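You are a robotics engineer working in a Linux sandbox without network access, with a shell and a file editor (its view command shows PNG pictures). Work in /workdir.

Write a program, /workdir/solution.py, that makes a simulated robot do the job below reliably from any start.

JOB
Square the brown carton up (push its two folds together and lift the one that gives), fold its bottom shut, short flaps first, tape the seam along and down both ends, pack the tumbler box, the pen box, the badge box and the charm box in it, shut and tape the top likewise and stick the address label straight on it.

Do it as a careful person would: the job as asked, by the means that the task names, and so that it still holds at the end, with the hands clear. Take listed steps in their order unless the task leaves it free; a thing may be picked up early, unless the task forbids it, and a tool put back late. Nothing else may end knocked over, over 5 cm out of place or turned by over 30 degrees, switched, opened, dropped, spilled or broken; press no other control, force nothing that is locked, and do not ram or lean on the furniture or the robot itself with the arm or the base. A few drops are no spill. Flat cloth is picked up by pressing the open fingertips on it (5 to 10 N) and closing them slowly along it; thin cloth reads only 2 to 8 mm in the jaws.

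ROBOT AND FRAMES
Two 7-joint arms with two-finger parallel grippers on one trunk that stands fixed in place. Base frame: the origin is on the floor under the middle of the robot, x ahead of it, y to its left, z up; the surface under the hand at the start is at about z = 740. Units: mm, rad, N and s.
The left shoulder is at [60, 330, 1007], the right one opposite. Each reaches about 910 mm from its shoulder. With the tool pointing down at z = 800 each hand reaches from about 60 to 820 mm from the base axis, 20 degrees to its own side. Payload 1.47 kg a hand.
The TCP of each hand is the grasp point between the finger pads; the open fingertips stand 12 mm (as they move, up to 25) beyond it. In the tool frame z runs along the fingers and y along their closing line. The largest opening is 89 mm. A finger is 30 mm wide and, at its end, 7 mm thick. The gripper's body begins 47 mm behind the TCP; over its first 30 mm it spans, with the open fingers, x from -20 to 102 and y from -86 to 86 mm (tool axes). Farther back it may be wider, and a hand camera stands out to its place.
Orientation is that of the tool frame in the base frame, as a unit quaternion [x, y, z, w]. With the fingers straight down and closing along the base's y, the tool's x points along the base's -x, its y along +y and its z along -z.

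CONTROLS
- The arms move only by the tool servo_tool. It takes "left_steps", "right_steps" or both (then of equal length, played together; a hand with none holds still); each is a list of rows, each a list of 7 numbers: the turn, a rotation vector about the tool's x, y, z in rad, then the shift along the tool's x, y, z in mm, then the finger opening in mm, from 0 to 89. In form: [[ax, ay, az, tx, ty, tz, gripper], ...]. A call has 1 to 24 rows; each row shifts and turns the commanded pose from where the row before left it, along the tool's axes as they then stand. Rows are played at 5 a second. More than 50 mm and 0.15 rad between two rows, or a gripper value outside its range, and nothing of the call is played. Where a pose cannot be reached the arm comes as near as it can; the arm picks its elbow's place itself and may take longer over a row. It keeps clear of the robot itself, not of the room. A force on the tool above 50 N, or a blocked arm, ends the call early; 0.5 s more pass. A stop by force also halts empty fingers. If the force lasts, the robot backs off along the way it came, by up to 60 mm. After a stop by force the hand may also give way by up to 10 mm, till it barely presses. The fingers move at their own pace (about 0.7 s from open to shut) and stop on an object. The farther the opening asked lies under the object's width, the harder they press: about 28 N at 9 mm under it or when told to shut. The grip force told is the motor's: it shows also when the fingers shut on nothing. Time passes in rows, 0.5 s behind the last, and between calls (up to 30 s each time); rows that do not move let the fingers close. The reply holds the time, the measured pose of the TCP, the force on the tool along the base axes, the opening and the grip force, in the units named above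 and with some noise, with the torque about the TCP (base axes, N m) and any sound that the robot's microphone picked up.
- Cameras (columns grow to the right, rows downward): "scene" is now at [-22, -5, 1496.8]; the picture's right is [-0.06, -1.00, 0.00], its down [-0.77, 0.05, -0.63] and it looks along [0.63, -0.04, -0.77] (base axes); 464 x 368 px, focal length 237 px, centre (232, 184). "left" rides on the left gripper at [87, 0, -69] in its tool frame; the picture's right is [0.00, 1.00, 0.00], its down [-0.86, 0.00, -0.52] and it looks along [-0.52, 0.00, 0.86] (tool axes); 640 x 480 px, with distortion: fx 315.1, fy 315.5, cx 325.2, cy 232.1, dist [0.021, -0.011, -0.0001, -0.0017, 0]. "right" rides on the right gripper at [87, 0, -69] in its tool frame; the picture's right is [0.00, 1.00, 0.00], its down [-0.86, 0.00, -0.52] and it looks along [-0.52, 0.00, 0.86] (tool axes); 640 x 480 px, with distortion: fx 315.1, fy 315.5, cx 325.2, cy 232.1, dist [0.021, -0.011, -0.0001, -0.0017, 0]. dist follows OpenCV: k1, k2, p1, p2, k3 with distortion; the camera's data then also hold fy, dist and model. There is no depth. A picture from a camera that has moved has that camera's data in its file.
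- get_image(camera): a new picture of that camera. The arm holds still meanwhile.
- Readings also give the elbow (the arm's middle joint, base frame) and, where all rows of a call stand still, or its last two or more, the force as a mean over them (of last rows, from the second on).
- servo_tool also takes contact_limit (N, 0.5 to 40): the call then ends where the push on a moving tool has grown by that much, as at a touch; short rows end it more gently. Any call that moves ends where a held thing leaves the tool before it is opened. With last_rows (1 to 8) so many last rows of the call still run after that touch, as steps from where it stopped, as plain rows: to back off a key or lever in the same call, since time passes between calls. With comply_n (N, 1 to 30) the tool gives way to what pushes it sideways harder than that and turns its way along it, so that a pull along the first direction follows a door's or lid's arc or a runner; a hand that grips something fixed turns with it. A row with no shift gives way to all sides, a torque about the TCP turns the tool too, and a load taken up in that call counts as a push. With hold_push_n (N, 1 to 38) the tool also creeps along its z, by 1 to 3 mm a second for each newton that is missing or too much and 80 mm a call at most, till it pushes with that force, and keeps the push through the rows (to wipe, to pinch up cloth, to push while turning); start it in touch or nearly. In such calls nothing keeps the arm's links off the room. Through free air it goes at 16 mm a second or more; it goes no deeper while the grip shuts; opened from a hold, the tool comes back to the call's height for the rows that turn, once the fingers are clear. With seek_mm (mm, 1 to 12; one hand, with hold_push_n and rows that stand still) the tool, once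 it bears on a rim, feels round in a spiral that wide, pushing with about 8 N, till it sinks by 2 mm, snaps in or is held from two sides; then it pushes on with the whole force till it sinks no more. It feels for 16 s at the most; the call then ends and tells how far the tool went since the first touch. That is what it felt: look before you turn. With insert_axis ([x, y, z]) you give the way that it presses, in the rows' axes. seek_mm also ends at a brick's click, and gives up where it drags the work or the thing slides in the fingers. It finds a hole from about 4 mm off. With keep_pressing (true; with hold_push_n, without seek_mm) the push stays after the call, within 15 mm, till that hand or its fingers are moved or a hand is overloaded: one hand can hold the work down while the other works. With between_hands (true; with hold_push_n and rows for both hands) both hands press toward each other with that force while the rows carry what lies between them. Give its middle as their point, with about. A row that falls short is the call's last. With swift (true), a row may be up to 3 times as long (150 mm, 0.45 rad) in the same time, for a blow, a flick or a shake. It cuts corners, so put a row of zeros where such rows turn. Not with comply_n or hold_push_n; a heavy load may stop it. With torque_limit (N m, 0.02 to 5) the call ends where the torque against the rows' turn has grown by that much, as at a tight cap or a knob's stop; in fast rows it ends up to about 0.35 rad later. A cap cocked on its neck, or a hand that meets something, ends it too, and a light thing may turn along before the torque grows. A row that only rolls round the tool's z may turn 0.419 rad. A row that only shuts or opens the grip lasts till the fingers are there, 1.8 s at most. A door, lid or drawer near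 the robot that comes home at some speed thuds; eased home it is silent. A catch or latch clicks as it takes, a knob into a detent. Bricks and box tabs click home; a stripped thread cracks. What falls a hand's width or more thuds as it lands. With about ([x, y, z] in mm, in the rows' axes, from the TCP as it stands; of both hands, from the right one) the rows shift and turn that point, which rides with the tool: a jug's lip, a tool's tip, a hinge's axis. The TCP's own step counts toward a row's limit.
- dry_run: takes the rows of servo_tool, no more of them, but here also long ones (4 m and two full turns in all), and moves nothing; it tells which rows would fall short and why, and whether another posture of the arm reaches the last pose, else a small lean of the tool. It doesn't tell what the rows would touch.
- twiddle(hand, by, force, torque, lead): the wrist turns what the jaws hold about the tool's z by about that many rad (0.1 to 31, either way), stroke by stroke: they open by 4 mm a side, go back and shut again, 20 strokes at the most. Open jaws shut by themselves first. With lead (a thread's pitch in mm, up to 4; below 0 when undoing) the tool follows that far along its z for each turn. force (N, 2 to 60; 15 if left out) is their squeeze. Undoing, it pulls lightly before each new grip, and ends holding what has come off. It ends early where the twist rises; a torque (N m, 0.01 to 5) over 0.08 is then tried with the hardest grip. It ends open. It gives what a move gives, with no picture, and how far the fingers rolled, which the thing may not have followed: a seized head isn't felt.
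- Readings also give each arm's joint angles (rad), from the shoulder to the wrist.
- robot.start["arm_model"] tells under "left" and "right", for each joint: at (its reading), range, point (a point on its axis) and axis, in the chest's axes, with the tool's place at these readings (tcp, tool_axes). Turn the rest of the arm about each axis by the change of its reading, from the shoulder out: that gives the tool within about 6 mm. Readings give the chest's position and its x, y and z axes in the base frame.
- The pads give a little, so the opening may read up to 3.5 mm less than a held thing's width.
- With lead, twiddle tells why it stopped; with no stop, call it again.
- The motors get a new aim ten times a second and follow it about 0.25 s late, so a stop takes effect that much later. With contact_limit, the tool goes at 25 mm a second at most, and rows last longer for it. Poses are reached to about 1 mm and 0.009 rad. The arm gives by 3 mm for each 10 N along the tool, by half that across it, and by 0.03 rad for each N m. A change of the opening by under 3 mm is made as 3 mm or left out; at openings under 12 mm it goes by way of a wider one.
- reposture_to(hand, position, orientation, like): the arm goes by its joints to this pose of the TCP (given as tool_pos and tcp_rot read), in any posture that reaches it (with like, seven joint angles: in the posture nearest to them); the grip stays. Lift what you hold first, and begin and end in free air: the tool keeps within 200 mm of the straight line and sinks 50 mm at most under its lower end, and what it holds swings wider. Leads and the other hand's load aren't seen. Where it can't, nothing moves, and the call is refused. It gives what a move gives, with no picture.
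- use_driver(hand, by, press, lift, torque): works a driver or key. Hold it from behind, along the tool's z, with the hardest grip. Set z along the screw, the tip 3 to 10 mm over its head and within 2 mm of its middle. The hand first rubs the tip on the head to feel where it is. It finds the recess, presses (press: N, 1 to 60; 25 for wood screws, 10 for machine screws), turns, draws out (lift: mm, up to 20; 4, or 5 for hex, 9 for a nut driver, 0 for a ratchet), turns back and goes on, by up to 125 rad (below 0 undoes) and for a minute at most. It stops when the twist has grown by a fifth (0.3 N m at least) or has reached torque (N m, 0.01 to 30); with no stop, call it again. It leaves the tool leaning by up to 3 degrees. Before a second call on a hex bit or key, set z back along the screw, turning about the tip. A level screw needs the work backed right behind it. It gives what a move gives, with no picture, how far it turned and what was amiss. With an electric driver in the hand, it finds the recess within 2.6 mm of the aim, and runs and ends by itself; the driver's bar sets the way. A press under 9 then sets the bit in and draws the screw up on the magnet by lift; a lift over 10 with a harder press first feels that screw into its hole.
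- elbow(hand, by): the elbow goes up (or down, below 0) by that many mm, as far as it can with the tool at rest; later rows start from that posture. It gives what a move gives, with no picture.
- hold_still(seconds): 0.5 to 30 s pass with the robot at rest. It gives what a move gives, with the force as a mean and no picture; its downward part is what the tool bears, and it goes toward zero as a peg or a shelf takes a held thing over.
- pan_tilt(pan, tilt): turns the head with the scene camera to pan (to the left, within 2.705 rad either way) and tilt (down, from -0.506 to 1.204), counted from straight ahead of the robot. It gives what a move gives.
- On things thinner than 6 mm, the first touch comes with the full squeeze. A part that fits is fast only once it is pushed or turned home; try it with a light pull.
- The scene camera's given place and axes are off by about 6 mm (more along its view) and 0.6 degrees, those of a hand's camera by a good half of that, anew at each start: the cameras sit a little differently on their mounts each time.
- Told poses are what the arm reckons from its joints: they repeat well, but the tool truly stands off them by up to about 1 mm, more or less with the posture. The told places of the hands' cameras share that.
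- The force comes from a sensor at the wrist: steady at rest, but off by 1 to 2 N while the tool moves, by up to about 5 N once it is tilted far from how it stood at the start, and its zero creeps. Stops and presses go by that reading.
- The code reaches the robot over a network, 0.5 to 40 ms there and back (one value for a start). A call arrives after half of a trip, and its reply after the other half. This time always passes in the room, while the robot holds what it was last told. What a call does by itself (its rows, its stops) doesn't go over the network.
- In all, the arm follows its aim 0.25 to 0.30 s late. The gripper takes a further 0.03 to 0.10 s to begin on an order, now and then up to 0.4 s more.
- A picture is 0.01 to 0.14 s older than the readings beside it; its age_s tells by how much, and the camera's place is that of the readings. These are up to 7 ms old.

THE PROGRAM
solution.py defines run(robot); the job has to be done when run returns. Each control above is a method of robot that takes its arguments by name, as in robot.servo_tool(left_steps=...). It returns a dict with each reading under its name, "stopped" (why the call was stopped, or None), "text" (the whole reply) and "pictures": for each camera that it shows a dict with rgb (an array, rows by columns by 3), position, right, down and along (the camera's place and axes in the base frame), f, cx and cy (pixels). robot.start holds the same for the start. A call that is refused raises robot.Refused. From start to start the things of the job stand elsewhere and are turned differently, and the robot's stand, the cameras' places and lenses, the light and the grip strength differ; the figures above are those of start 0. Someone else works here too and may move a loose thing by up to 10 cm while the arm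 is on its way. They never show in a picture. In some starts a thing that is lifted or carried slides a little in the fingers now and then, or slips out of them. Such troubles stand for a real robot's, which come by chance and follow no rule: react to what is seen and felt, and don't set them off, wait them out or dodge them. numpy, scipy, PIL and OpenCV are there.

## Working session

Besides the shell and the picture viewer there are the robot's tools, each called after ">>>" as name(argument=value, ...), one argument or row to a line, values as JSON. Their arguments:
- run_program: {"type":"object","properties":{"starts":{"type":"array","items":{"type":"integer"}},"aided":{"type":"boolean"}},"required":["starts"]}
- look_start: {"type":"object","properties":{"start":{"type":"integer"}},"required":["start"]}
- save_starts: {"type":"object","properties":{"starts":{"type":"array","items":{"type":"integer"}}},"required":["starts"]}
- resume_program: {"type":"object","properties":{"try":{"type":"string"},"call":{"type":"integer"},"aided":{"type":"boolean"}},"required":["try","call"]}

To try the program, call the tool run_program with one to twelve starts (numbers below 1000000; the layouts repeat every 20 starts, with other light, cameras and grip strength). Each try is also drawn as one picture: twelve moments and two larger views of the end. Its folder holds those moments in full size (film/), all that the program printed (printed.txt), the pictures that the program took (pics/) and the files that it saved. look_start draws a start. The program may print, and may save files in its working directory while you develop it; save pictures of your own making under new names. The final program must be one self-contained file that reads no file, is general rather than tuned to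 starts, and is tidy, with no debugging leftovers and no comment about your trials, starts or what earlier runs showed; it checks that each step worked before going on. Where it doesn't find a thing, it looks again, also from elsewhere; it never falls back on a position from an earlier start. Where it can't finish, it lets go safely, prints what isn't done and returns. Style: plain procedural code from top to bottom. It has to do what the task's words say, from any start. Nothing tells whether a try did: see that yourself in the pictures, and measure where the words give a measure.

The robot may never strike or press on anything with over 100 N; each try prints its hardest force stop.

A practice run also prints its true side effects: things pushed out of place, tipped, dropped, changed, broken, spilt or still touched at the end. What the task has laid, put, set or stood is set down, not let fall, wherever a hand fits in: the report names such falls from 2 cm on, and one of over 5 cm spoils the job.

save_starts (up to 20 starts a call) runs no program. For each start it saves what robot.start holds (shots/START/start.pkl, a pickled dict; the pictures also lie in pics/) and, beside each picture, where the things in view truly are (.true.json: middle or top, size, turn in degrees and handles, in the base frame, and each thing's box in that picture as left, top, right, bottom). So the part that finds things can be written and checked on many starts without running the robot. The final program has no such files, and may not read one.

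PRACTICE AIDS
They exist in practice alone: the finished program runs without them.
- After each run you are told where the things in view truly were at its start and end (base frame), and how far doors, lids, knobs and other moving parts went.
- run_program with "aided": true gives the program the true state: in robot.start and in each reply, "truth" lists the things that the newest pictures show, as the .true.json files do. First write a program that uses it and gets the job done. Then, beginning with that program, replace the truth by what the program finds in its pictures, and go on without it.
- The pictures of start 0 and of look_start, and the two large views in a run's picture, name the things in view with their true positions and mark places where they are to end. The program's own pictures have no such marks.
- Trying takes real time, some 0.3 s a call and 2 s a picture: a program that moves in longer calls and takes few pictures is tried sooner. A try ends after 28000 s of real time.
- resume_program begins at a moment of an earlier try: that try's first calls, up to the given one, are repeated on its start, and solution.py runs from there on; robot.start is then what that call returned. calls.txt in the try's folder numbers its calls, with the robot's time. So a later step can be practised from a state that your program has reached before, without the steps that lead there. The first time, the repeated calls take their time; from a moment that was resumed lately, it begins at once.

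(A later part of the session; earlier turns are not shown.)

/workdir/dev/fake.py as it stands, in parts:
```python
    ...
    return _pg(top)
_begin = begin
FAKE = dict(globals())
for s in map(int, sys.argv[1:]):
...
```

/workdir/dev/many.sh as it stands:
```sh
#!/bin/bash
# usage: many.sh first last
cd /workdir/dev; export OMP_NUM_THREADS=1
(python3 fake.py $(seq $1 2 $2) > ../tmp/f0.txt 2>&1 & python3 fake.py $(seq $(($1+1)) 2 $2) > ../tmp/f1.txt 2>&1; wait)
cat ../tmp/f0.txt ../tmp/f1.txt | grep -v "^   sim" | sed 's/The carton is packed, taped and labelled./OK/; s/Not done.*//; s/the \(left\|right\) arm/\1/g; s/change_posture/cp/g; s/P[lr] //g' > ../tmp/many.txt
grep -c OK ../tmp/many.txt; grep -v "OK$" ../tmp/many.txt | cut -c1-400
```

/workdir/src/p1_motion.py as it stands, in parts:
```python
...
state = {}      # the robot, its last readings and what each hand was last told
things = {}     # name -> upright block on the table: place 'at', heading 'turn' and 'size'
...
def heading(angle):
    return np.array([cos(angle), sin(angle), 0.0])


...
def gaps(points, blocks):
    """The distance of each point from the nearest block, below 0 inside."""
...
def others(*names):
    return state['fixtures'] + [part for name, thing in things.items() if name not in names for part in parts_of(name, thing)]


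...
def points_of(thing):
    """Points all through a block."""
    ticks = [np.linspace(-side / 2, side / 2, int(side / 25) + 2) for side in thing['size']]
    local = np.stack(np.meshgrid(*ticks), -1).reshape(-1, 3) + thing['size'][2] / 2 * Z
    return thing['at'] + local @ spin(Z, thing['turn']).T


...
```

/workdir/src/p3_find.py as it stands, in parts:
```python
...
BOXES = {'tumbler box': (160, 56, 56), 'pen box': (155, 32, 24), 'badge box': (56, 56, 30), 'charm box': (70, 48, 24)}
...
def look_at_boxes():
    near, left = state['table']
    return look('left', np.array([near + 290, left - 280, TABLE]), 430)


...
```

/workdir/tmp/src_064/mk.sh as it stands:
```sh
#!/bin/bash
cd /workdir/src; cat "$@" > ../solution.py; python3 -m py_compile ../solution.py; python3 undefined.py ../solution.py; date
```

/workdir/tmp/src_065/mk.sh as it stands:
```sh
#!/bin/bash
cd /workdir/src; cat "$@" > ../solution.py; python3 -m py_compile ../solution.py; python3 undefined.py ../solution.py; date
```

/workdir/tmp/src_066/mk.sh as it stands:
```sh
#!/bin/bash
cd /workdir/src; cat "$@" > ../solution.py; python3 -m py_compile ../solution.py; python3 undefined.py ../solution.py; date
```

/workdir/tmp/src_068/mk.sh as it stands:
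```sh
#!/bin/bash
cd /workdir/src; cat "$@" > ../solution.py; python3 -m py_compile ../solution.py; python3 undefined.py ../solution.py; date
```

>>> run_program(
  starts=[248,206,230,231,232,233,234,235,236,237,238,239],
  aided=true,
)

```text
start 248: the program ran to its end; ended at 1092 s after 554 calls; force stops 0; side effects: none; picture: runs/069_start248/film.png
truly, at the start (base frame, mm): brown carton middle [490.0, -60.0, 742.0], turned -90.0 degrees; tumbler box middle [546.0, 298.0, 768.0], turned -22.0 degrees; brown carton inside top [445.0, -60.0, 828.0], turned -90.0 degrees; pen box middle [431.0, 122.0, 752.0], turned -11.0 degrees; badge box middle [584.0, 157.0, 755.0], turned -105.0 degrees; charm box middle [384.0, 250.0, 752.0], turned 167.0 degrees; address label middle [700.0, 175.0, 830.0], turned -90.0 degrees; brown carton left bottom flap middle [400.0, -25.0, 749.0], turned to 0.0 degrees (shut 90.0, open 0.0); brown carton front bottom flap middle [396.0, -60.0, 742.0], turned to 0.0 degrees (shut 90.0, open 0.0); brown carton left wall middle [490.0, -25.0, 749.0], turned to 2.0 degrees (shut 90.0, open 0.0); brown carton back bottom flap middle [396.0, -230.0, 752.0], turned to 0.0 degrees (shut 90.0, open 0.0); label block middle [700.0, 175.0, 785.0], turned -90.0 degrees; brown carton back wall middle [490.0, -230.0, 752.0], turned to 178.0 degrees (shut 90.0, open 0.0); brown carton left top flap middle [580.0, -25.0, 749.0], turned to 0.0 degrees (shut 90.0, open 0.0); brown carton front top flap middle [584.0, -60.0, 742.0], turned to 0.0 degrees (shut 90.0, open 0.0); brown carton back top flap middle [584.0, -230.0, 752.0], turned to 0.0 degrees (shut 90.0, open 0.0)
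truly, at the end (base frame, mm): brown carton middle [584.0, -173.0, 792.0], turned -60.0 degrees; address label middle [542.0, -190.0, 845.0], turned -149.0 degrees; blue tape gun middle [533.0, -492.0, 769.0], turned 10.0 degrees; brown carton back wall middle [433.0, -260.0, 792.0], turned to 90.3 degrees (shut 90.0, open 0.0); brown carton back top flap middle [471.0, -238.0, 843.0], turned to 90.1 degrees (shut 90.0, open 0.0)
truly, parts that move: brown carton left bottom flap turns from 90 (shut) to 0 (open) degrees: 0 at the start, 0 to 106.9 on the way, 89.7 at the end; brown carton front bottom flap turns from 90 (shut) to 0 (open) degrees: 0 at the start, 0 to 90.3 on the way, 90 at the end; brown carton left wall turns from 90 (shut) to 0 (open) degrees: 2 at the start, 2 to 131 on the way, 89.7 at the end; brown carton back bottom flap turns from 90 (shut) to 0 (open) degrees: 0 at the start, 0 to 90.3 on the way, 90 at the end; brown carton back wall turns from 90 (shut) to 0 (open) degrees: 178 at the start, 49 to 178 on the way, 90.3 at the end; brown carton left top flap turns from 90 (shut) to 0 (open) degrees: 0 at the start, 0 to 105 on the way, 89.9 at the end; brown carton front top flap turns from 90 (shut) to 0 (open) degrees: 0 at the start, -0.4 to 90.3 on the way, 90.2 at the end; brown carton back top flap turns from 90 (shut) to 0 (open) degrees: 0 at the start, 0 to 90.3 on the way, 90.1 at the end
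The carton is packed, taped and labelled.

start 206: the program ran to its end; ended at 1139 s after 570 calls; force stops 0; side effects: none; picture: runs/069_start206/film.png
truly, at the start (base frame, mm): brown carton middle [601.0, -47.0, 742.0], turned -101.0 degrees; tumbler box middle [744.0, 351.0, 768.0], turned 173.0 degrees; brown carton inside top [558.0, -39.0, 828.0], turned -101.0 degrees; pen box middle [644.0, 120.0, 752.0], turned -2.0 degrees; badge box middle [557.0, 224.0, 755.0], turned 156.0 degrees; charm box middle [797.0, 14.0, 752.0], turned -64.0 degrees; address label middle [732.0, 224.0, 830.0], turned -92.0 degrees; brown carton back bottom flap middle [477.0, -196.0, 752.0], turned to 0.0 degrees (shut 90.0, open 0.0); brown carton right bottom flap middle [475.0, -231.0, 745.0], turned to -0.0 degrees (shut 90.0, open 0.0); brown carton back wall middle [570.0, -214.0, 752.0], turned to 178.0 degrees (shut 90.0, open 0.0); brown carton front bottom flap middle [509.0, -29.0, 742.0], turned to 0.0 degrees (shut 90.0, open 0.0); brown carton left bottom flap middle [520.0, 4.0, 749.0], turned to 0.0 degrees (shut 90.0, open 0.0); brown carton back top flap middle [662.0, -232.0, 752.0], turned to 0.0 degrees (shut 90.0, open 0.0); brown carton left wall middle [608.0, -13.0, 749.0], turned to 2.0 degrees (shut 90.0, open 0.0); brown carton front top flap middle [694.0, -65.0, 742.0], turned to 0.0 degrees (shut 90.0, open 0.0); brown carton left top flap middle [696.0, -29.0, 749.0], turned to 0.0 degrees (shut 90.0, open 0.0)
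truly, at the end (base frame, mm): brown carton middle [596.0, -191.0, 792.0], turned -61.0 degrees; address label middle [550.0, -207.0, 845.0], turned -151.0 degrees; brown carton back wall middle [445.0, -277.0, 792.0], turned to 90.5 degrees (shut 90.0, open 0.0); brown carton back top flap middle [482.0, -256.0, 843.0], turned to 90.1 degrees (shut 90.0, open 0.0); blue tape gun middle [609.0, -498.0, 769.0], turned -11.0 degrees
truly, parts that move: brown carton back bottom flap turns from 90 (shut) to 0 (open) degrees: 0 at the start, 0 to 90.3 on the way, 90 at the end; brown carton right bottom flap turns from 90 (shut) to 0 (open) degrees: -0 at the start, -0 to 107.5 on the way, 89.7 at the end; brown carton back wall turns from 90 (shut) to 0 (open) degrees: 178 at the start, 49.2 to 178 on the way, 90.5 at the end; brown carton front bottom flap turns from 90 (shut) to 0 (open) degrees: 0 at the start, 0 to 90.3 on the way, 90 at the end; brown carton left bottom flap turns from 90 (shut) to 0 (open) degrees: 0 at the start, 0 to 105.5 on the way, 89.7 at the end; brown carton back top flap turns from 90 (shut) to 0 (open) degrees: 0 at the start, 0 to 90.3 on the way, 90.1 at the end; brown carton left wall turns from 90 (shut) to 0 (open) degrees: 2 at the start, 2 to 130.8 on the way, 89.5 at the end; brown carton front top flap turns from 90 (shut) to 0 (open) degrees: 0 at the start, -0.5 to 90.3 on the way, 90.2 at the end
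The carton is packed, taped and labelled.

start 230: the program ran to its end; ended at 1146 s after 581 calls; force stops 0; side effects: none; picture: runs/069_start230/film.png
truly, at the start (base frame, mm): brown carton middle [500.0, -134.0, 742.0], turned -100.0 degrees; tumbler box middle [619.0, 163.0, 768.0], turned -74.0 degrees; brown carton inside top [456.0, -126.0, 828.0], turned -100.0 degrees; pen box middle [493.0, 39.0, 752.0], turned 174.0 degrees; badge box middle [476.0, 167.0, 755.0], turned 29.0 degrees; charm box middle [406.0, 255.0, 752.0], turned 162.0 degrees; address label middle [740.0, 105.0, 830.0], turned -107.0 degrees; brown carton front bottom flap middle [407.0, -118.0, 742.0], turned to 0.0 degrees (shut 90.0, open 0.0); brown carton left bottom flap middle [417.0, -84.0, 749.0], turned to 0.0 degrees (shut 90.0, open 0.0); brown carton back bottom flap middle [378.0, -285.0, 752.0], turned to 0.0 degrees (shut 90.0, open 0.0); brown carton left wall middle [505.0, -99.0, 749.0], turned to 2.0 degrees (shut 90.0, open 0.0); brown carton back wall middle [471.0, -301.0, 752.0], turned to 178.0 degrees (shut 90.0, open 0.0); brown carton left top flap middle [594.0, -114.0, 749.0], turned to 0.0 degrees (shut 90.0, open 0.0); label block middle [740.0, 105.0, 785.0], turned -107.0 degrees; brown carton front top flap middle [592.0, -150.0, 742.0], turned to 0.0 degrees (shut 90.0, open 0.0); brown carton back top flap middle [563.0, -317.0, 752.0], turned to 0.0 degrees (shut 90.0, open 0.0)
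truly, at the end (base frame, mm): brown carton middle [579.0, -194.0, 792.0], turned -62.0 degrees; address label middle [538.0, -220.0, 845.0], turned -151.0 degrees; blue tape gun middle [591.0, -525.0, 769.0], turned 21.0 degrees; brown carton back wall middle [426.0, -277.0, 792.0], turned to 90.4 degrees (shut 90.0, open 0.0); brown carton back top flap middle [464.0, -257.0, 843.0], turned to 90.1 degrees (shut 90.0, open 0.0)
truly, parts that move: brown carton front bottom flap turns from 90 (shut) to 0 (open) degrees: 0 at the start, 0 to 90.3 on the way, 90 at the end; brown carton left bottom flap turns from 90 (shut) to 0 (open) degrees: 0 at the start, 0 to 107 on the way, 89.7 at the end; brown carton back bottom flap turns from 90 (shut) to 0 (open) degrees: 0 at the start, 0 to 90.3 on the way, 90 at the end; brown carton left wall turns from 90 (shut) to 0 (open) degrees: 2 at the start, 2 to 130.8 on the way, 89.6 at the end; brown carton back wall turns from 90 (shut) to 0 (open) degrees: 178 at the start, 49.2 to 178 on the way, 90.4 at the end; brown carton left top flap turns from 90 (shut) to 0 (open) degrees: 0 at the start, 0 to 105.5 on the way, 89.9 at the end; brown carton front top flap turns from 90 (shut) to 0 (open) degrees: 0 at the start, 0 to 90.3 on the way, 90.2 at the end; brown carton back top flap turns from 90 (shut) to 0 (open) degrees: 0 at the start, 0 to 90.3 on the way, 90.1 at the end
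The carton is packed, taped and labelled.

start 231: the program ran to its end; ended at 1201 s after 605 calls; force stops 0; side effects: none; picture: runs/069_start231/film.png
truly, at the start (base frame, mm): brown carton middle [390.0, -160.0, 742.0], turned -90.0 degrees; tumbler box middle [427.0, 280.0, 768.0], turned -162.0 degrees; brown carton inside top [345.0, -160.0, 828.0], turned -90.0 degrees; pen box middle [464.0, 106.0, 752.0], turned -88.0 degrees; badge box middle [567.0, 193.0, 755.0], turned -131.0 degrees; charm box middle [281.0, 111.0, 752.0], turned 7.0 degrees; address label middle [600.0, 75.0, 830.0], turned -90.0 degrees; brown carton left wall middle [390.0, -125.0, 749.0], turned to 2.0 degrees (shut 90.0, open 0.0); brown carton left top flap middle [480.0, -125.0, 749.0], turned to 0.0 degrees (shut 90.0, open 0.0); label block middle [600.0, 75.0, 785.0], turned -90.0 degrees; brown carton front top flap middle [484.0, -160.0, 742.0], turned to 0.0 degrees (shut 90.0, open 0.0); brown carton left bottom flap middle [300.0, -125.0, 749.0], turned to 0.0 degrees (shut 90.0, open 0.0); brown carton front bottom flap middle [296.0, -160.0, 742.0], turned to 0.0 degrees (shut 90.0, open 0.0); brown carton back wall middle [390.0, -330.0, 752.0], turned to 178.0 degrees (shut 90.0, open 0.0); brown carton back top flap middle [484.0, -330.0, 752.0], turned to 0.0 degrees (shut 90.0, open 0.0); brown carton back bottom flap middle [296.0, -330.0, 752.0], turned to 0.0 degrees (shut 90.0, open 0.0)
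truly, at the end (base frame, mm): brown carton middle [552.0, -190.0, 792.0], turned -61.0 degrees; address label middle [509.0, -207.0, 845.0], turned -150.0 degrees; blue tape gun middle [434.0, -593.0, 769.0], turned 10.0 degrees; brown carton back top flap middle [438.0, -254.0, 843.0], turned to 90.1 degrees (shut 90.0, open 0.0); brown carton back wall middle [400.0, -275.0, 792.0], turned to 90.2 degrees (shut 90.0, open 0.0); brown carton front top flap middle [514.0, -211.0, 843.0], turned to 90.2 degrees (shut 90.0, open 0.0)
truly, parts that move: brown carton left wall turns from 90 (shut) to 0 (open) degrees: 2 at the start, 2 to 131.3 on the way, 89.8 at the end; brown carton left top flap turns from 90 (shut) to 0 (open) degrees: 0 at the start, 0 to 106.1 on the way, 90 at the end; brown carton front top flap turns from 90 (shut) to 0 (open) degrees: 0 at the start, -0.9 to 90.3 on the way, 90.2 at the end; brown carton left bottom flap turns from 90 (shut) to 0 (open) degrees: 0 at the start, 0 to 106.1 on the way, 89.7 at the end; brown carton front bottom flap turns from 90 (shut) to 0 (open) degrees: 0 at the start, 0 to 90.3 on the way, 90 at the end; brown carton back wall turns from 90 (shut) to 0 (open) degrees: 178 at the start, 48.7 to 178 on the way, 90.2 at the end; brown carton back top flap turns from 90 (shut) to 0 (open) degrees: 0 at the start, 0 to 90.3 on the way, 90.1 at the end; brown carton back bottom flap turns from 90 (shut) to 0 (open) degrees: 0 at the start, 0 to 90.3 on the way, 90 at the end
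The carton is packed, taped and labelled.

start 232: the program ran to its end; ended at 1121 s after 569 calls; force stops 0; side effects: none; picture: runs/069_start232/film.png
truly, at the start (base frame, mm): brown carton middle [423.0, -263.0, 742.0], turned -96.0 degrees; tumbler box middle [545.0, 240.0, 768.0], turned -172.0 degrees; brown carton inside top [378.0, -258.0, 828.0], turned -96.0 degrees; pen box middle [418.0, -18.0, 752.0], turned 27.0 degrees; badge box middle [517.0, 133.0, 755.0], turned 150.0 degrees; charm box middle [645.0, -147.0, 752.0], turned -173.0 degrees; address label middle [667.0, 34.0, 830.0], turned -115.0 degrees; brown carton back wall middle [405.0, -432.0, 752.0], turned to 178.0 degrees (shut 90.0, open 0.0); brown carton left wall middle [426.0, -228.0, 749.0], turned to 2.0 degrees (shut 90.0, open 0.0); brown carton back bottom flap middle [311.0, -422.0, 752.0], turned to 0.0 degrees (shut 90.0, open 0.0); brown carton back top flap middle [498.0, -441.0, 752.0], turned to 0.0 degrees (shut 90.0, open 0.0); brown carton front bottom flap middle [329.0, -253.0, 742.0], turned to 0.0 degrees (shut 90.0, open 0.0); brown carton front top flap middle [516.0, -272.0, 742.0], turned to 0.0 degrees (shut 90.0, open 0.0); brown carton left bottom flap middle [337.0, -218.0, 749.0], turned to 0.0 degrees (shut 90.0, open 0.0); brown carton left top flap middle [516.0, -237.0, 749.0], turned to 0.0 degrees (shut 90.0, open 0.0); label block middle [667.0, 34.0, 785.0], turned -115.0 degrees
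truly, at the end (base frame, mm): brown carton middle [575.0, -192.0, 792.0], turned -60.0 degrees; address label middle [529.0, -212.0, 845.0], turned -150.0 degrees; blue tape gun middle [575.0, -653.0, 769.0], turned 4.0 degrees; brown carton back wall middle [425.0, -278.0, 792.0], turned to 90.2 degrees (shut 90.0, open 0.0); brown carton back top flap middle [462.0, -257.0, 843.0], turned to 90.1 degrees (shut 90.0, open 0.0)
truly, parts that move: brown carton back wall turns from 90 (shut) to 0 (open) degrees: 178 at the start, 49.1 to 178 on the way, 90.2 at the end; brown carton left wall turns from 90 (shut) to 0 (open) degrees: 2 at the start, 2 to 130.9 on the way, 89.8 at the end; brown carton back bottom flap turns from 90 (shut) to 0 (open) degrees: 0 at the start, 0 to 90.3 on the way, 90 at the end; brown carton back top flap turns from 90 (shut) to 0 (open) degrees: 0 at the start, -0.2 to 90.3 on the way, 90.1 at the end; brown carton front bottom flap turns from 90 (shut) to 0 (open) degrees: 0 at the start, 0 to 90.3 on the way, 90 at the end; brown carton front top flap turns from 90 (shut) to 0 (open) degrees: 0 at the start, -0.2 to 90.3 on the way, 90.2 at the end; brown carton left bottom flap turns from 90 (shut) to 0 (open) degrees: 0 at the start, 0 to 105 on the way, 89.7 at the end; brown carton left top flap turns from 90 (shut) to 0 (open) degrees: 0 at the start, 0 to 103.9 on the way, 89.9 at the end
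The carton is packed, taped and labelled.

start 233: the program ran to its end; ended at 1118 s after 569 calls; force stops 0; side effects: none; picture: runs/069_start233/film.png
truly, at the start (base frame, mm): brown carton middle [361.0, -217.0, 742.0], turned -73.0 degrees; tumbler box middle [532.0, 9.0, 768.0], turned -126.0 degrees; brown carton inside top [318.0, -230.0, 828.0], turned -73.0 degrees; pen box middle [588.0, -178.0, 752.0], turned -82.0 degrees; badge box middle [543.0, 208.0, 755.0], turned 110.0 degrees; charm box middle [317.0, 68.0, 752.0], turned -20.0 degrees; address label middle [670.0, 49.0, 830.0], turned -90.0 degrees; label block middle [670.0, 49.0, 785.0], turned -90.0 degrees; brown carton left wall middle [350.0, -183.0, 749.0], turned to 2.0 degrees (shut 90.0, open 0.0); brown carton back wall middle [411.0, -379.0, 752.0], turned to 178.0 degrees (shut 90.0, open 0.0); brown carton left top flap middle [436.0, -157.0, 749.0], turned to 0.0 degrees (shut 90.0, open 0.0); brown carton front top flap middle [450.0, -189.0, 742.0], turned to 0.0 degrees (shut 90.0, open 0.0); brown carton left bottom flap middle [264.0, -210.0, 749.0], turned to 0.0 degrees (shut 90.0, open 0.0); brown carton front bottom flap middle [271.0, -245.0, 742.0], turned to 0.0 degrees (shut 90.0, open 0.0); brown carton back top flap middle [500.0, -352.0, 752.0], turned to 0.0 degrees (shut 90.0, open 0.0); brown carton back bottom flap middle [321.0, -407.0, 752.0], turned to 0.0 degrees (shut 90.0, open 0.0)
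truly, at the end (base frame, mm): brown carton middle [570.0, -199.0, 792.0], turned -62.0 degrees; address label middle [529.0, -215.0, 845.0], turned -153.0 degrees; blue tape gun middle [584.0, -649.0, 769.0], turned 4.0 degrees; brown carton back wall middle [417.0, -281.0, 792.0], turned to 90.3 degrees (shut 90.0, open 0.0); brown carton back top flap middle [455.0, -261.0, 843.0], turned to 90.1 degrees (shut 90.0, open 0.0); brown carton front top flap middle [532.0, -219.0, 843.0], turned to 90.2 degrees (shut 90.0, open 0.0)
truly, parts that move: brown carton left wall turns from 90 (shut) to 0 (open) degrees: 2 at the start, 2 to 132.3 on the way, 89.7 at the end; brown carton back wall turns from 90 (shut) to 0 (open) degrees: 178 at the start, 47.7 to 178 on the way, 90.3 at the end; brown carton left top flap turns from 90 (shut) to 0 (open) degrees: 0 at the start, 0 to 105 on the way, 89.9 at the end; brown carton front top flap turns from 90 (shut) to 0 (open) degrees: 0 at the start, -1.2 to 90.3 on the way, 90.2 at the end; brown carton left bottom flap turns from 90 (shut) to 0 (open) degrees: 0 at the start, 0 to 106.9 on the way, 89.7 at the end; brown carton front bottom flap turns from 90 (shut) to 0 (open) degrees: 0 at the start, 0 to 90.3 on the way, 90 at the end; brown carton back top flap turns from 90 (shut) to 0 (open) degrees: 0 at the start, 0 to 90.3 on the way, 90.1 at the end; brown carton back bottom flap turns from 90 (shut) to 0 (open) degrees: 0 at the start, 0 to 90.3 on the way, 90 at the end
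The carton is packed, taped and labelled.

start 234: the program ran to its end; ended at 1167 s after 596 calls; force stops 0; side effects: none; picture: runs/069_start234/film.png
truly, at the start (base frame, mm): tumbler box middle [556.0, 203.0, 768.0], turned -163.0 degrees; brown carton inside top [562.0, -203.0, 828.0], turned -78.0 degrees; pen box middle [615.0, 22.0, 752.0], turned -1.0 degrees; badge box middle [474.0, 50.0, 755.0], turned 110.0 degrees; charm box middle [748.0, 191.0, 752.0], turned -9.0 degrees; address label middle [800.0, 75.0, 830.0], turned -90.0 degrees; brown carton left bottom flap middle [510.0, -178.0, 749.0], turned to 0.0 degrees (shut 90.0, open 0.0); brown carton front bottom flap middle [514.0, -214.0, 742.0], turned to 0.0 degrees (shut 90.0, open 0.0); brown carton back bottom flap middle [549.0, -380.0, 752.0], turned to 0.0 degrees (shut 90.0, open 0.0); brown carton left wall middle [599.0, -160.0, 749.0], turned to 2.0 degrees (shut 90.0, open 0.0); brown carton back wall middle [641.0, -361.0, 752.0], turned to 178.0 degrees (shut 90.0, open 0.0)
truly, at the end (base frame, mm): brown carton middle [608.0, -155.0, 792.0], turned -61.0 degrees; address label middle [566.0, -170.0, 845.0], turned -151.0 degrees; blue tape gun middle [635.0, -595.0, 769.0], turned 10.0 degrees; brown carton back wall middle [456.0, -239.0, 792.0], turned to 90.4 degrees (shut 90.0, open 0.0); brown carton back top flap middle [494.0, -218.0, 843.0], turned to 90.1 degrees (shut 90.0, open 0.0)
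truly, parts that move: brown carton left bottom flap turns from 90 (shut) to 0 (open) degrees: 0 at the start, 0 to 109.6 on the way, 89.7 at the end; brown carton front bottom flap turns from 90 (shut) to 0 (open) degrees: 0 at the start, -0.1 to 90.3 on the way, 90 at the end; brown carton back bottom flap turns from 90 (shut) to 0 (open) degrees: 0 at the start, 0 to 90.3 on the way, 90 at the end; brown carton left wall turns from 90 (shut) to 0 (open) degrees: 2 at the start, 2 to 131.6 on the way, 89.6 at the end; brown carton back wall turns from 90 (shut) to 0 (open) degrees: 178 at the start, 48.4 to 178 on the way, 90.4 at the end; brown carton back top flap turns from 90 (shut) to 0 (open) degrees: 0 at the start, 0 to 90.3 on the way, 90.1 at the end; brown carton right bottom flap turns from 90 (shut) to 0 (open) degrees: -0 at the start, -0 to 105.5 on the way, 89.7 at the end; brown carton right wall turns from 90 (shut) to 0 (open) degrees: 2 at the start, 2 to 90.6 on the way, 89.6 at the end
The carton is packed, taped and labelled.

start 235: the program ran to its end; ended at 78 s after 40 calls; force stops 0; side effects: none; picture: runs/069_start235/film.png
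truly, at the start (base frame, mm): brown carton middle [440.0, -110.0, 742.0], turned -90.0 degrees; tumbler box middle [503.0, 305.0, 768.0], turned 122.0 degrees; brown carton inside top [395.0, -110.0, 828.0], turned -90.0 degrees; pen box middle [465.0, 72.0, 752.0], turned -1.0 degrees; badge box middle [363.0, 142.0, 755.0], turned 26.0 degrees; charm box middle [518.0, 150.0, 752.0], turned 2.0 degrees; address label middle [650.0, 125.0, 830.0], turned -90.0 degrees; brown carton back top flap middle [534.0, -280.0, 752.0], turned to 0.0 degrees (shut 90.0, open 0.0); brown carton back wall middle [440.0, -280.0, 752.0], turned to 178.0 degrees (shut 90.0, open 0.0); brown carton front top flap middle [534.0, -110.0, 742.0], turned to 0.0 degrees (shut 90.0, open 0.0); brown carton back bottom flap middle [346.0, -280.0, 752.0], turned to 0.0 degrees (shut 90.0, open 0.0); brown carton left top flap middle [530.0, -75.0, 749.0], turned to 0.0 degrees (shut 90.0, open 0.0); brown carton left wall middle [440.0, -75.0, 749.0], turned to 2.0 degrees (shut 90.0, open 0.0); label block middle [650.0, 125.0, 785.0], turned -90.0 degrees; brown carton front bottom flap middle [346.0, -110.0, 742.0], turned to 0.0 degrees (shut 90.0, open 0.0); brown carton left bottom flap middle [350.0, -75.0, 749.0], turned to 0.0 degrees (shut 90.0, open 0.0)
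truly, at the end (base frame, mm): brown carton middle [440.0, -110.0, 742.0], turned -90.0 degrees; tumbler box middle [503.0, 305.0, 768.0], turned 122.0 degrees; brown carton inside top [395.0, -110.0, 828.0], turned -90.0 degrees; pen box middle [403.0, 39.0, 752.0], turned 0.0 degrees; badge box middle [363.0, 142.0, 755.0], turned 26.0 degrees; charm box middle [518.0, 150.0, 752.0], turned 2.0 degrees; address label middle [650.0, 125.0, 830.0], turned -90.0 degrees; blue tape gun middle [474.0, -541.0, 769.0], turned 10.0 degrees; brown carton right bottom flap middle [350.0, -315.0, 745.0], turned to -0.0 degrees (shut 90.0, open 0.0); brown carton back bottom flap middle [346.0, -280.0, 752.0], turned to 0.0 degrees (shut 90.0, open 0.0); brown carton back wall middle [440.0, -280.0, 752.0], turned to 178.0 degrees (shut 90.0, open 0.0)
truly, parts that move: brown carton back top flap turns from 90 (shut) to 0 (open) degrees: 0 at the start, 0 to 0 on the way, 0 at the end; brown carton back wall turns from 90 (shut) to 0 (open) degrees: 178 at the start, 178 to 178 on the way, 178 at the end; brown carton front top flap turns from 90 (shut) to 0 (open) degrees: 0 at the start, 0 to 0 on the way, 0 at the end; brown carton back bottom flap turns from 90 (shut) to 0 (open) degrees: 0 at the start, 0 to 0 on the way, 0 at the end; brown carton left top flap turns from 90 (shut) to 0 (open) degrees: 0 at the start, 0 to 0 on the way, 0 at the end; brown carton left wall turns from 90 (shut) to 0 (open) degrees: 2 at the start, 2 to 2 on the way, 2 at the end; brown carton front bottom flap turns from 90 (shut) to 0 (open) degrees: 0 at the start, 0 to 0 on the way, 0 at the end; brown carton left bottom flap turns from 90 (shut) to 0 (open) degrees: 0 at the start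, 0 to 0 on the way, 0 at the end
Stopped: the boxes could not be moved out of the way. Not done: squaring the carton up, standing it on its top flaps, folding the bottom, taping the bottom, turning the carton over, packing the boxes, folding the top, taping the top, sticking the label on.

start 236: the program ran to its end; ended at 1187 s after 594 calls; force stops 0; side effects: none; picture: runs/069_start236/film.png
truly, at the start (base frame, mm): brown carton middle [531.0, -226.0, 742.0], turned -91.0 degrees; tumbler box middle [559.0, 215.0, 768.0], turned 29.0 degrees; brown carton inside top [486.0, -225.0, 828.0], turned -91.0 degrees; pen box middle [436.0, 18.0, 752.0], turned -93.0 degrees; badge box middle [570.0, -39.0, 755.0], turned 84.0 degrees; charm box middle [715.0, -77.0, 752.0], turned 153.0 degrees; address label middle [703.0, 60.0, 830.0], turned -94.0 degrees; label block middle [703.0, 60.0, 785.0], turned -94.0 degrees; brown carton front bottom flap middle [437.0, -223.0, 742.0], turned to 0.0 degrees (shut 90.0, open 0.0); brown carton left bottom flap middle [442.0, -188.0, 749.0], turned to 0.0 degrees (shut 90.0, open 0.0); brown carton back bottom flap middle [433.0, -393.0, 752.0], turned to 0.0 degrees (shut 90.0, open 0.0); brown carton left wall middle [532.0, -190.0, 749.0], turned to 2.0 degrees (shut 90.0, open 0.0); brown carton back wall middle [527.0, -395.0, 752.0], turned to 178.0 degrees (shut 90.0, open 0.0); brown carton left top flap middle [622.0, -193.0, 749.0], turned to 0.0 degrees (shut 90.0, open 0.0); brown carton front top flap middle [625.0, -228.0, 742.0], turned to 0.0 degrees (shut 90.0, open 0.0); brown carton back top flap middle [621.0, -398.0, 752.0], turned to 0.0 degrees (shut 90.0, open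 0.0)
truly, at the end (base frame, mm): brown carton middle [576.0, -188.0, 792.0], turned -61.0 degrees; address label middle [533.0, -208.0, 845.0], turned -151.0 degrees; blue tape gun middle [598.0, -604.0, 769.0], turned 21.0 degrees; brown carton back wall middle [425.0, -275.0, 792.0], turned to 90.7 degrees (shut 90.0, open 0.0); brown carton back top flap middle [463.0, -254.0, 843.0], turned to 90.1 degrees (shut 90.0, open 0.0)
truly, parts that move: brown carton front bottom flap turns from 90 (shut) to 0 (open) degrees: 0 at the start, -0.1 to 90.3 on the way, 90 at the end; brown carton left bottom flap turns from 90 (shut) to 0 (open) degrees: 0 at the start, 0 to 108.9 on the way, 89.7 at the end; brown carton back bottom flap turns from 90 (shut) to 0 (open) degrees: 0 at the start, 0 to 90.3 on the way, 90 at the end; brown carton left wall turns from 90 (shut) to 0 (open) degrees: 2 at the start, 2 to 131.6 on the way, 89.3 at the end; brown carton back wall turns from 90 (shut) to 0 (open) degrees: 178 at the start, 48.4 to 178 on the way, 90.7 at the end; brown carton left top flap turns from 90 (shut) to 0 (open) degrees: 0 at the start, 0 to 106.9 on the way, 90 at the end; brown carton front top flap turns from 90 (shut) to 0 (open) degrees: 0 at the start, -0.3 to 90.3 on the way, 90.2 at the end; brown carton back top flap turns from 90 (shut) to 0 (open) degrees: 0 at the start, 0 to 90.3 on the way, 90.1 at the end
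The carton is packed, taped and labelled.

start 237: the program ran to its end; ended at 1152 s after 579 calls; force stops 0; side effects: none; picture: runs/069_start237/film.png
truly, at the start (base frame, mm): brown carton middle [417.0, -217.0, 742.0], turned -69.0 degrees; tumbler box middle [385.0, 177.0, 768.0], turned 120.0 degrees; brown carton inside top [376.0, -233.0, 828.0], turned -69.0 degrees; pen box middle [550.0, 62.0, 752.0], turned -54.0 degrees; badge box middle [659.0, -174.0, 755.0], turned -19.0 degrees; charm box middle [745.0, 165.0, 752.0], turned -92.0 degrees; address label middle [700.0, 25.0, 830.0], turned -90.0 degrees; brown carton back wall middle [478.0, -375.0, 752.0], turned to 178.0 degrees (shut 90.0, open 0.0); brown carton back bottom flap middle [391.0, -409.0, 752.0], turned to 0.0 degrees (shut 90.0, open 0.0); brown carton back top flap middle [566.0, -341.0, 752.0], turned to 0.0 degrees (shut 90.0, open 0.0); brown carton left wall middle [405.0, -184.0, 749.0], turned to 2.0 degrees (shut 90.0, open 0.0); brown carton front bottom flap middle [330.0, -250.0, 742.0], turned to 0.0 degrees (shut 90.0, open 0.0); brown carton left bottom flap middle [321.0, -216.0, 749.0], turned to 0.0 degrees (shut 90.0, open 0.0); brown carton front top flap middle [505.0, -183.0, 742.0], turned to 0.0 degrees (shut 90.0, open 0.0); brown carton left top flap middle [489.0, -152.0, 749.0], turned to 0.0 degrees (shut 90.0, open 0.0); label block middle [700.0, 25.0, 785.0], turned -90.0 degrees
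truly, at the end (base frame, mm): brown carton middle [573.0, -190.0, 792.0], turned -59.0 degrees; address label middle [532.0, -211.0, 845.0], turned -149.0 degrees; blue tape gun middle [528.0, -665.0, 769.0], turned -12.0 degrees; brown carton back wall middle [424.0, -279.0, 792.0], turned to 90.2 degrees (shut 90.0, open 0.0); brown carton back top flap middle [461.0, -257.0, 843.0], turned to 90.1 degrees (shut 90.0, open 0.0)
truly, parts that move: brown carton back wall turns from 90 (shut) to 0 (open) degrees: 178 at the start, 48.6 to 178 on the way, 90.2 at the end; brown carton back bottom flap turns from 90 (shut) to 0 (open) degrees: 0 at the start, 0 to 90.3 on the way, 90 at the end; brown carton back top flap turns from 90 (shut) to 0 (open) degrees: 0 at the start, 0 to 90.3 on the way, 90.1 at the end; brown carton left wall turns from 90 (shut) to 0 (open) degrees: 2 at the start, 2 to 131.4 on the way, 89.8 at the end; brown carton front bottom flap turns from 90 (shut) to 0 (open) degrees: 0 at the start, 0 to 90.3 on the way, 90 at the end; brown carton left bottom flap turns from 90 (shut) to 0 (open) degrees: 0 at the start, 0 to 106.9 on the way, 89.7 at the end; brown carton front top flap turns from 90 (shut) to 0 (open) degrees: 0 at the start, -0.2 to 90.3 on the way, 90.2 at the end; brown carton left top flap turns from 90 (shut) to 0 (open) degrees: 0 at the start, 0 to 104.4 on the way, 89.9 at the end
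The carton is packed, taped and labelled.

start 238: the program ran to its end; ended at 1199 s after 598 calls; force stops 0; side effects: none; picture: runs/069_start238/film.png
truly, at the start (base frame, mm): brown carton middle [601.0, -108.0, 742.0], turned -68.0 degrees; tumbler box middle [532.0, 254.0, 768.0], turned 177.0 degrees; brown carton inside top [560.0, -125.0, 828.0], turned -68.0 degrees; pen box middle [529.0, 57.0, 752.0], turned 1.0 degrees; badge box middle [779.0, 246.0, 755.0], turned -36.0 degrees; charm box middle [590.0, 148.0, 752.0], turned -179.0 degrees; address label middle [856.0, 118.0, 830.0], turned -93.0 degrees; brown carton left bottom flap middle [505.0, -109.0, 749.0], turned to 0.0 degrees (shut 90.0, open 0.0); brown carton front bottom flap middle [514.0, -143.0, 742.0], turned to 0.0 degrees (shut 90.0, open 0.0); brown carton left wall middle [588.0, -75.0, 749.0], turned to 2.0 degrees (shut 90.0, open 0.0); brown carton back bottom flap middle [577.0, -301.0, 752.0], turned to 0.0 degrees (shut 90.0, open 0.0); brown carton back wall middle [664.0, -266.0, 752.0], turned to 178.0 degrees (shut 90.0, open 0.0); brown carton left top flap middle [672.0, -42.0, 749.0], turned to 0.0 degrees (shut 90.0, open 0.0); brown carton front top flap middle [689.0, -73.0, 742.0], turned to 0.0 degrees (shut 90.0, open 0.0); brown carton back top flap middle [751.0, -231.0, 752.0], turned to 0.0 degrees (shut 90.0, open 0.0)
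truly, at the end (base frame, mm): brown carton middle [597.0, -178.0, 792.0], turned -61.0 degrees; address label middle [555.0, -196.0, 845.0], turned -150.0 degrees; brown carton back wall middle [447.0, -264.0, 792.0], turned to 90.4 degrees (shut 90.0, open 0.0); brown carton back top flap middle [484.0, -243.0, 843.0], turned to 90.1 degrees (shut 90.0, open 0.0)
truly, parts that move: brown carton left bottom flap turns from 90 (shut) to 0 (open) degrees: 0 at the start, 0 to 104.4 on the way, 89.7 at the end; brown carton front bottom flap turns from 90 (shut) to 0 (open) degrees: 0 at the start, 0 to 90.3 on the way, 90 at the end; brown carton left wall turns from 90 (shut) to 0 (open) degrees: 2 at the start, 2 to 130.5 on the way, 89.6 at the end; brown carton back bottom flap turns from 90 (shut) to 0 (open) degrees: 0 at the start, 0 to 90.3 on the way, 90 at the end; brown carton back wall turns from 90 (shut) to 0 (open) degrees: 178 at the start, 49.5 to 178 on the way, 90.4 at the end; brown carton left top flap turns from 90 (shut) to 0 (open) degrees: 0 at the start, 0 to 105.1 on the way, 89.9 at the end; brown carton front top flap turns from 90 (shut) to 0 (open) degrees: 0 at the start, 0 to 90.3 on the way, 90.2 at the end; brown carton back top flap turns from 90 (shut) to 0 (open) degrees: 0 at the start, -0.3 to 90.3 on the way, 90.1 at the end
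The carton is packed, taped and labelled.

start 239: the program ran to its end; ended at 1519 s after 776 calls; force stops 0; side effects: none; picture: runs/069_start239/film.png
truly, at the start (base frame, mm): brown carton middle [555.0, -161.0, 742.0], turned -84.0 degrees; tumbler box middle [757.0, 235.0, 768.0], turned 64.0 degrees; brown carton inside top [510.0, -165.0, 828.0], turned -84.0 degrees; pen box middle [598.0, 71.0, 752.0], turned 101.0 degrees; badge box middle [464.0, 167.0, 755.0], turned -157.0 degrees; charm box middle [549.0, 285.0, 752.0], turned -144.0 degrees; address label middle [706.0, 63.0, 830.0], turned -107.0 degrees; brown carton back wall middle [573.0, -330.0, 752.0], turned to 178.0 degrees (shut 90.0, open 0.0); brown carton back bottom flap middle [480.0, -340.0, 752.0], turned to 0.0 degrees (shut 90.0, open 0.0); brown carton back top flap middle [666.0, -319.0, 752.0], turned to 0.0 degrees (shut 90.0, open 0.0); brown carton front bottom flap middle [461.0, -171.0, 742.0], turned to 0.0 degrees (shut 90.0, open 0.0); brown carton left wall middle [551.0, -126.0, 749.0], turned to 2.0 degrees (shut 90.0, open 0.0); brown carton left bottom flap middle [461.0, -135.0, 749.0], turned to 0.0 degrees (shut 90.0, open 0.0); brown carton front top flap middle [648.0, -151.0, 742.0], turned to 0.0 degrees (shut 90.0, open 0.0); brown carton left top flap middle [640.0, -116.0, 749.0], turned to 0.0 degrees (shut 90.0, open 0.0); label block middle [706.0, 63.0, 785.0], turned -107.0 degrees
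truly, at the end (base frame, mm): brown carton middle [586.0, -188.0, 792.0], turned -61.0 degrees; address label middle [538.0, -209.0, 845.0], turned -151.0 degrees; brown carton back wall middle [435.0, -273.0, 792.0], turned to 90.6 degrees (shut 90.0, open 0.0); brown carton back top flap middle [473.0, -252.0, 843.0], turned to 90.1 degrees (shut 90.0, open 0.0)
truly, parts that move: brown carton back wall turns from 90 (shut) to 0 (open) degrees: 178 at the start, 49.6 to 178 on the way, 90.6 at the end; brown carton back bottom flap turns from 90 (shut) to 0 (open) degrees: 0 at the start, 0 to 90.3 on the way, 90 at the end; brown carton back top flap turns from 90 (shut) to 0 (open) degrees: 0 at the start, 0 to 90.3 on the way, 90.1 at the end; brown carton front bottom flap turns from 90 (shut) to 0 (open) degrees: 0 at the start, 0 to 90.3 on the way, 90 at the end; brown carton left wall turns from 90 (shut) to 0 (open) degrees: 2 at the start, 2 to 130.4 on the way, 89.4 at the end; brown carton left bottom flap turns from 90 (shut) to 0 (open) degrees: 0 at the start, 0 to 106.7 on the way, 89.7 at the end; brown carton front top flap turns from 90 (shut) to 0 (open) degrees: 0 at the start, 0 to 90.3 on the way, 90.2 at the end; brown carton left top flap turns from 90 (shut) to 0 (open) degrees: 0 at the start, 0 to 104.4 on the way, 89.9 at the end
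A stroke of tape was broken off: no tape comes off the roll.
A stroke of tape was broken off: no tape comes off the roll.
The carton is packed, taped and labelled.
```

```bash
cd /workdir/runs/069_start235; cut -c1-200 log.txt | sed -n 1,90p
```

```text
0 == survey
4 travel<park l [ 330  460 1020] F[-0.1 -0.5 -0.4] w89.0  
8 travel<park r [ 330 -580 1020] F[ 1.4 -0.1 -0.7] w89.0 g0  
8 SPOT v01 carton [ 452.9 -198.2] 90.9 form 0 clear 
8 SPOT v01 gun [ 489.6 -549.4] 10.5 form 0 clear true [474.0, -541.0, 769.0] 10.0
8 SPOT v01 label block [661.7 125.7] 182.3 form 0 UNCLEAR 
8 SPOT v01 tumbler box [511.2 306.3] 122.7 form 0 clear true [503.0, 305.0, 768.0] 122.0
8 SPOT v01 pen box [475.9  72.3] -1.4 form 0 clear true [465.0, 72.0, 752.0] -1.0
8 SPOT v01 badge box [372.  141.9] 28.4 form 0 clear true [363.0, 142.0, 755.0] 26.0
8 SPOT v01 charm box [528.  150.4] 5.4 form 0 clear true [518.0, 150.0, 752.0] 2.0
13 travel<look r [ 444 -526 1032] F[ 1.3  0.3 -1. ] w89.0  
13 SPOT v02 gun [ 471.6 -540.9] 369.9 form 0 clear true [474.0, -541.0, 769.0] 10.0
16 travel<look r [ 404 -214 1055] F[ 1.4 -0.3 -0.4] w89.0  
16 SPOT v03 carton [ 433.5 -198.8] 89.7 form 0 clear 
20 travel<look l [545 165 974] F[ 0.  -0.2 -0.3] w89.0  
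20 SPOT v04 label block [650.8 122.5] 0.0 form 0 clear true [650.0, 125.0, 785.0] -90.0
25 travel<park r [ 330 -579 1020] F[ 1.2  0.1 -0.6] w89.0  
27 travel<look l [ 497  162 1071] F[ 0.2  0.4 -0.4] w89.0  
27 SPOT v05 tumbler box [502.9 300.7] 122.4 form 0 clear true [503.0, 305.0, 768.0] 122.0
27 SPOT v05 pen box [466.7  68.7] -0.6 form 0 clear true [465.0, 72.0, 752.0] -1.0
27 SPOT v05 badge box [363.7 138.8] 26.2 form 0 clear true [363.0, 142.0, 755.0] 26.0
27 SPOT v05 charm box [519.2 146.8] 2.5 form 0 clear true [518.0, 150.0, 752.0] 2.0
30 == choose_work_place
32 == square_up
34 travel<park l [ 330  461 1020] F[ 0.1 -0.3 -0.2] w89.0  
38 travel<look r [ 384 -216 1056] F[ 1.3 -0.3 -0.5] w89.0  
38 SPOT v06 carton [ 432.7 -199.1] 90.0 form 0 clear 
38 == raise_fold
42 travel<raise_fold l [432  26 815] F[ 0.2 -0.2  0.1] w0.0  
44 travel<raise_fold r [ 432 -424  817] F[0.  0.  0.3] w0.0  
46 raise_fold<square_up l [431  25 789] F[-0.6  0.3  1.6] w0.0 r [ 432 -424  790] F[ 0.  -0.2  0. ] w0.0  STOP stopped in row 2 (left hand): the force on the tool changed by as much as was asked; the 
47 back_off<raise_fold l [431  46 808] F[0.3 0.1 0. ] w0.0  
49 back_off<raise_fold l [432  46 928] F[ 0.2  0.2 -0.3] w0.0  
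51 back_off<raise_fold r [ 433 -442  790] F[ 0.  -0.2 -0.1] w0.0  
52 back_off<raise_fold r [ 432 -443  910] F[-0.1  0.  -0.1] w0.0  
52    -> raise_fold False
54 travel<look l [ 498  163 1072] F[-0.3 -0.3  0.2] w88.3  
54 SPOT v07 tumbler box [502.1 302.1] 122.7 form 0 clear true [503.0, 305.0, 768.0] 122.0
54 SPOT v07 pen box [403.5  34.9] 0.0 form 0 clear true [403.0, 39.0, 752.0] 0.0
54 SPOT v07 badge box [364.8 138.6] 26.2 form 0 clear true [363.0, 142.0, 755.0] 26.0
54 SPOT v07 charm box [519. 147.] 1.8 form 0 clear true [518.0, 150.0, 752.0] 2.0
57 travel<look l [365  70 995] F[ 0.  -0.1 -0.1] w88.3  
57 SPOT v08 pen box [402.1  36.1] -0.4 form 0 clear true [403.0, 39.0, 752.0] 0.0
60 travel<park l [ 330  461 1019] F[-0.1 -0.4 -0.1] w88.3  
62 travel<look r [ 384 -215 1054] F[ 1.5 -0.3 -0.5] w88.3  
62 SPOT v09 carton [ 432.7 -198.1] 89.8 form 0 clear 
62 == move_aside pen box
62 == slide pen box 7
62    -> slide False
69 travel<park r [ 329 -579 1020] F[ 1.2  0.  -1.1] w88.3  
72 travel<look l [364  70 994] F[ 0.   0.3 -0.2] w88.3  
72 SPOT v10 pen box [402.8  36.3] -0.4 form 0 clear true [403.0, 39.0, 752.0] 0.0
72    -> move_aside False
72 RAISED square_up RuntimeError('the boxes could not be moved out of the way') 
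72 == let_go
73 back_off<let_go l [ 365   71 1020] F[ 0.1 -0.3 -0.2] w88.3  
76 travel<park l [ 330  461 1019] F[ 0.1 -0.2 -0.3] w88.3  
77 back_off<let_go r [ 329 -578 1020] F[ 1.5 -0.2 -1. ] w88.3  
78 travel<park r [ 329 -578 1020] F[ 1.5 -0.2 -0.9] w88.3  
```

View /workdir/runs/069_start235/film.png

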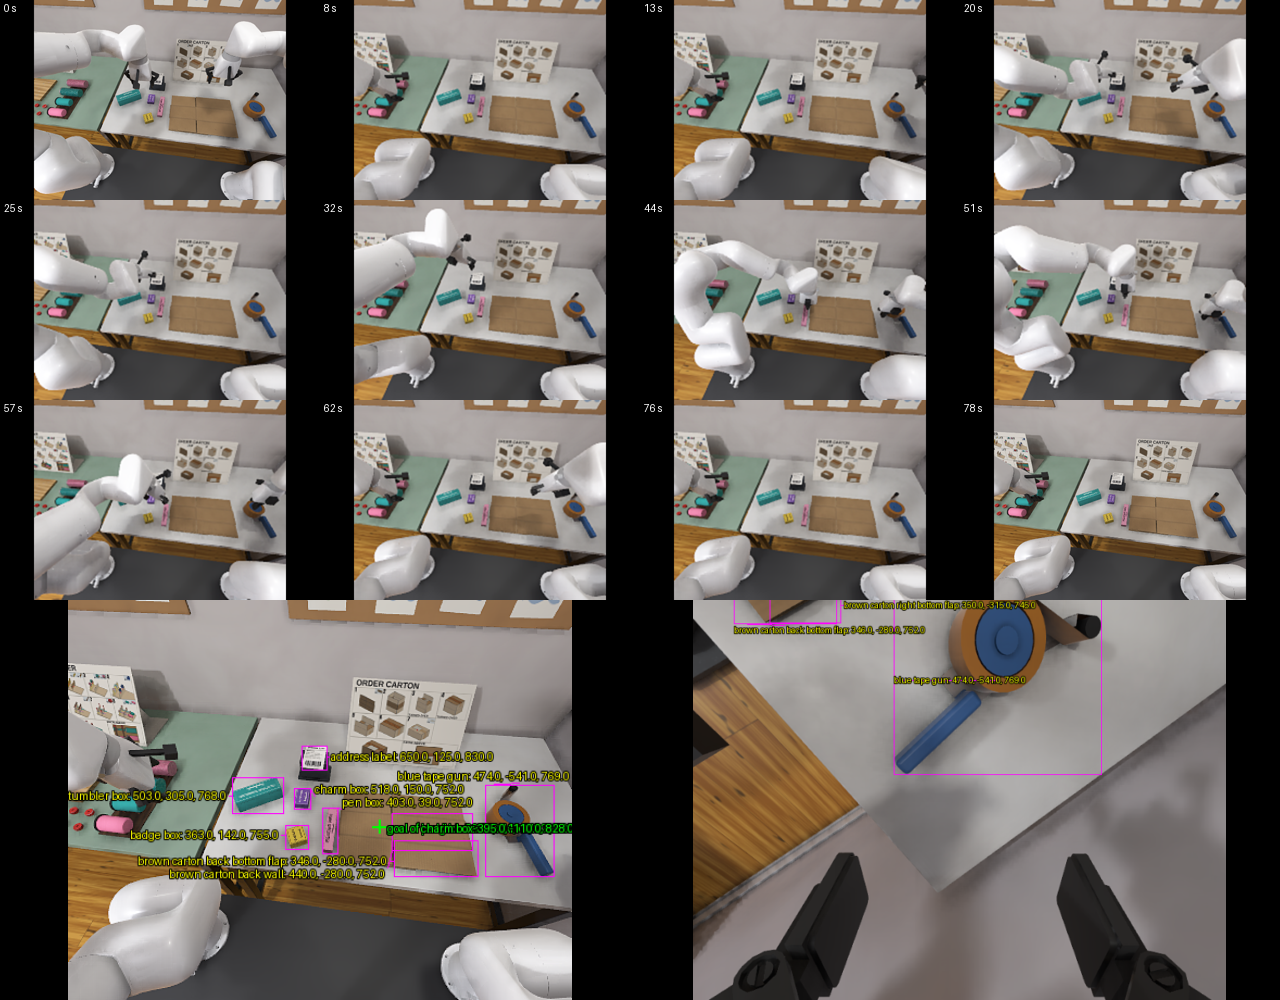

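```bash
cd /workdir/dev; python3 - <<'E'
s = open('fake.py').read()
if 'DISTURB' not in s:
    s = s.replace("_begin = begin\n", """def disturb(g):
    names = [n for n in BOXES if n in things]; near, left = state['table']
    w = np.array([1 / (60 + gaps(points_of(things[n]), [things['carton']]).min()) ** 2 for n in names])
    for _ in range(500):
        n = names[g.choice(len(names), p=w / w.sum())]; b = dict(things[n], at=things[n]['at'] + g.uniform(45, 100) * heading(g.uniform(0, 360)))
        P = points_of(b)
        if gaps(P, others(n)).min() > 5 and all(gaps(points_of(o), [b]).min() > 5 for o in others(n)[7:]) and P[:, 0].min() > near + 3 and P[:, 1].max() < left - 3:
            things[n] = b; print('<<%s %s gap %.0f>>' % (n[:3], b['at'][:2].round(), gaps(P, others(n)).min()), end=' '); return
if os.environ.get('DISTURB'):
    def fold_flaps(top): pass
    def tape_seam(top): pass
    def stick_label(): pass
    _rf = raise_fold
    def raise_fold(c):
        if state['when'] == 'raise': state['when'] = None; disturb(state['g']); return False
        return _rf(c)
    def review_boxes():
        look_at_boxes()
        if state['when'] == sys._getframe(2).f_code.co_name or state['when'] == sys._getframe(1).f_code.co_name: state['when'] = None; disturb(state['g']); return True
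    _cw = choose_work_place
    def choose_work_place():
        state['g'] = g = np.random.default_rng(s + 5000); state['when'] = g.choice(['first', 'first', 'raise', 'raise', 'stand_carton', 'pack_boxes']); print(state['when'], end=' ')
        if state['when'] == 'first': disturb(g)
        _cw()
    _slide = slide
    def slide(n, *a): r = _slide(n, *a); print('slide:%s%s' % (n[:3], '' if r else '-NO'), end=' '); return r
_begin = begin
""")
    open('fake.py', 'w').write(s)
E
cd ../src; ./mk.sh p[1-8]_*.py; cd ../dev; time DISTURB=1 ./many.sh 20 79
```

```text
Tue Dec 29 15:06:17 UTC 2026
Still running in the background as job /tmp/bash_jobs.1000/23a08685a5ef (pid 10550).
```

```bash
ls /tmp/bash_jobs.1000/23a08685a5ef; cat /tmp/bash_jobs.1000/23a08685a5ef/stdout /tmp/bash_jobs.1000/23a08685a5ef/stderr; pgrep -af fake.py | cut -c1-80; grep -c "sim " /workdir/tmp/f0.txt /workdir/tmp/f1.txt
```

```text
pid
rc
stderr
stdout
waiter
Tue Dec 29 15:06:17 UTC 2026
59
   sim 368 cpu 14
78: first <<cha [558. 193.] gap 6>> drag l:pen l:tum [seize<carry<carry: left fell short] l:tum [seize<carry<carry: left fell short] l:tum [seize<carry<carry: left fell short] l:tum [seize<carry<carry: left fell short] l:tum [seize<carry<carry: left fell short] l:tum [seize<carry<carry: left fell short] l:tum [seize<carry<carry: left fell short] l:tum [seize<carry<carry: left fell short] Stopped: 
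   sim 341 cpu 11

real	11m17.695s
user	21m29.420s
sys	0m0.592s
/workdir/tmp/f0.txt:30
/workdir/tmp/f1.txt:30
```

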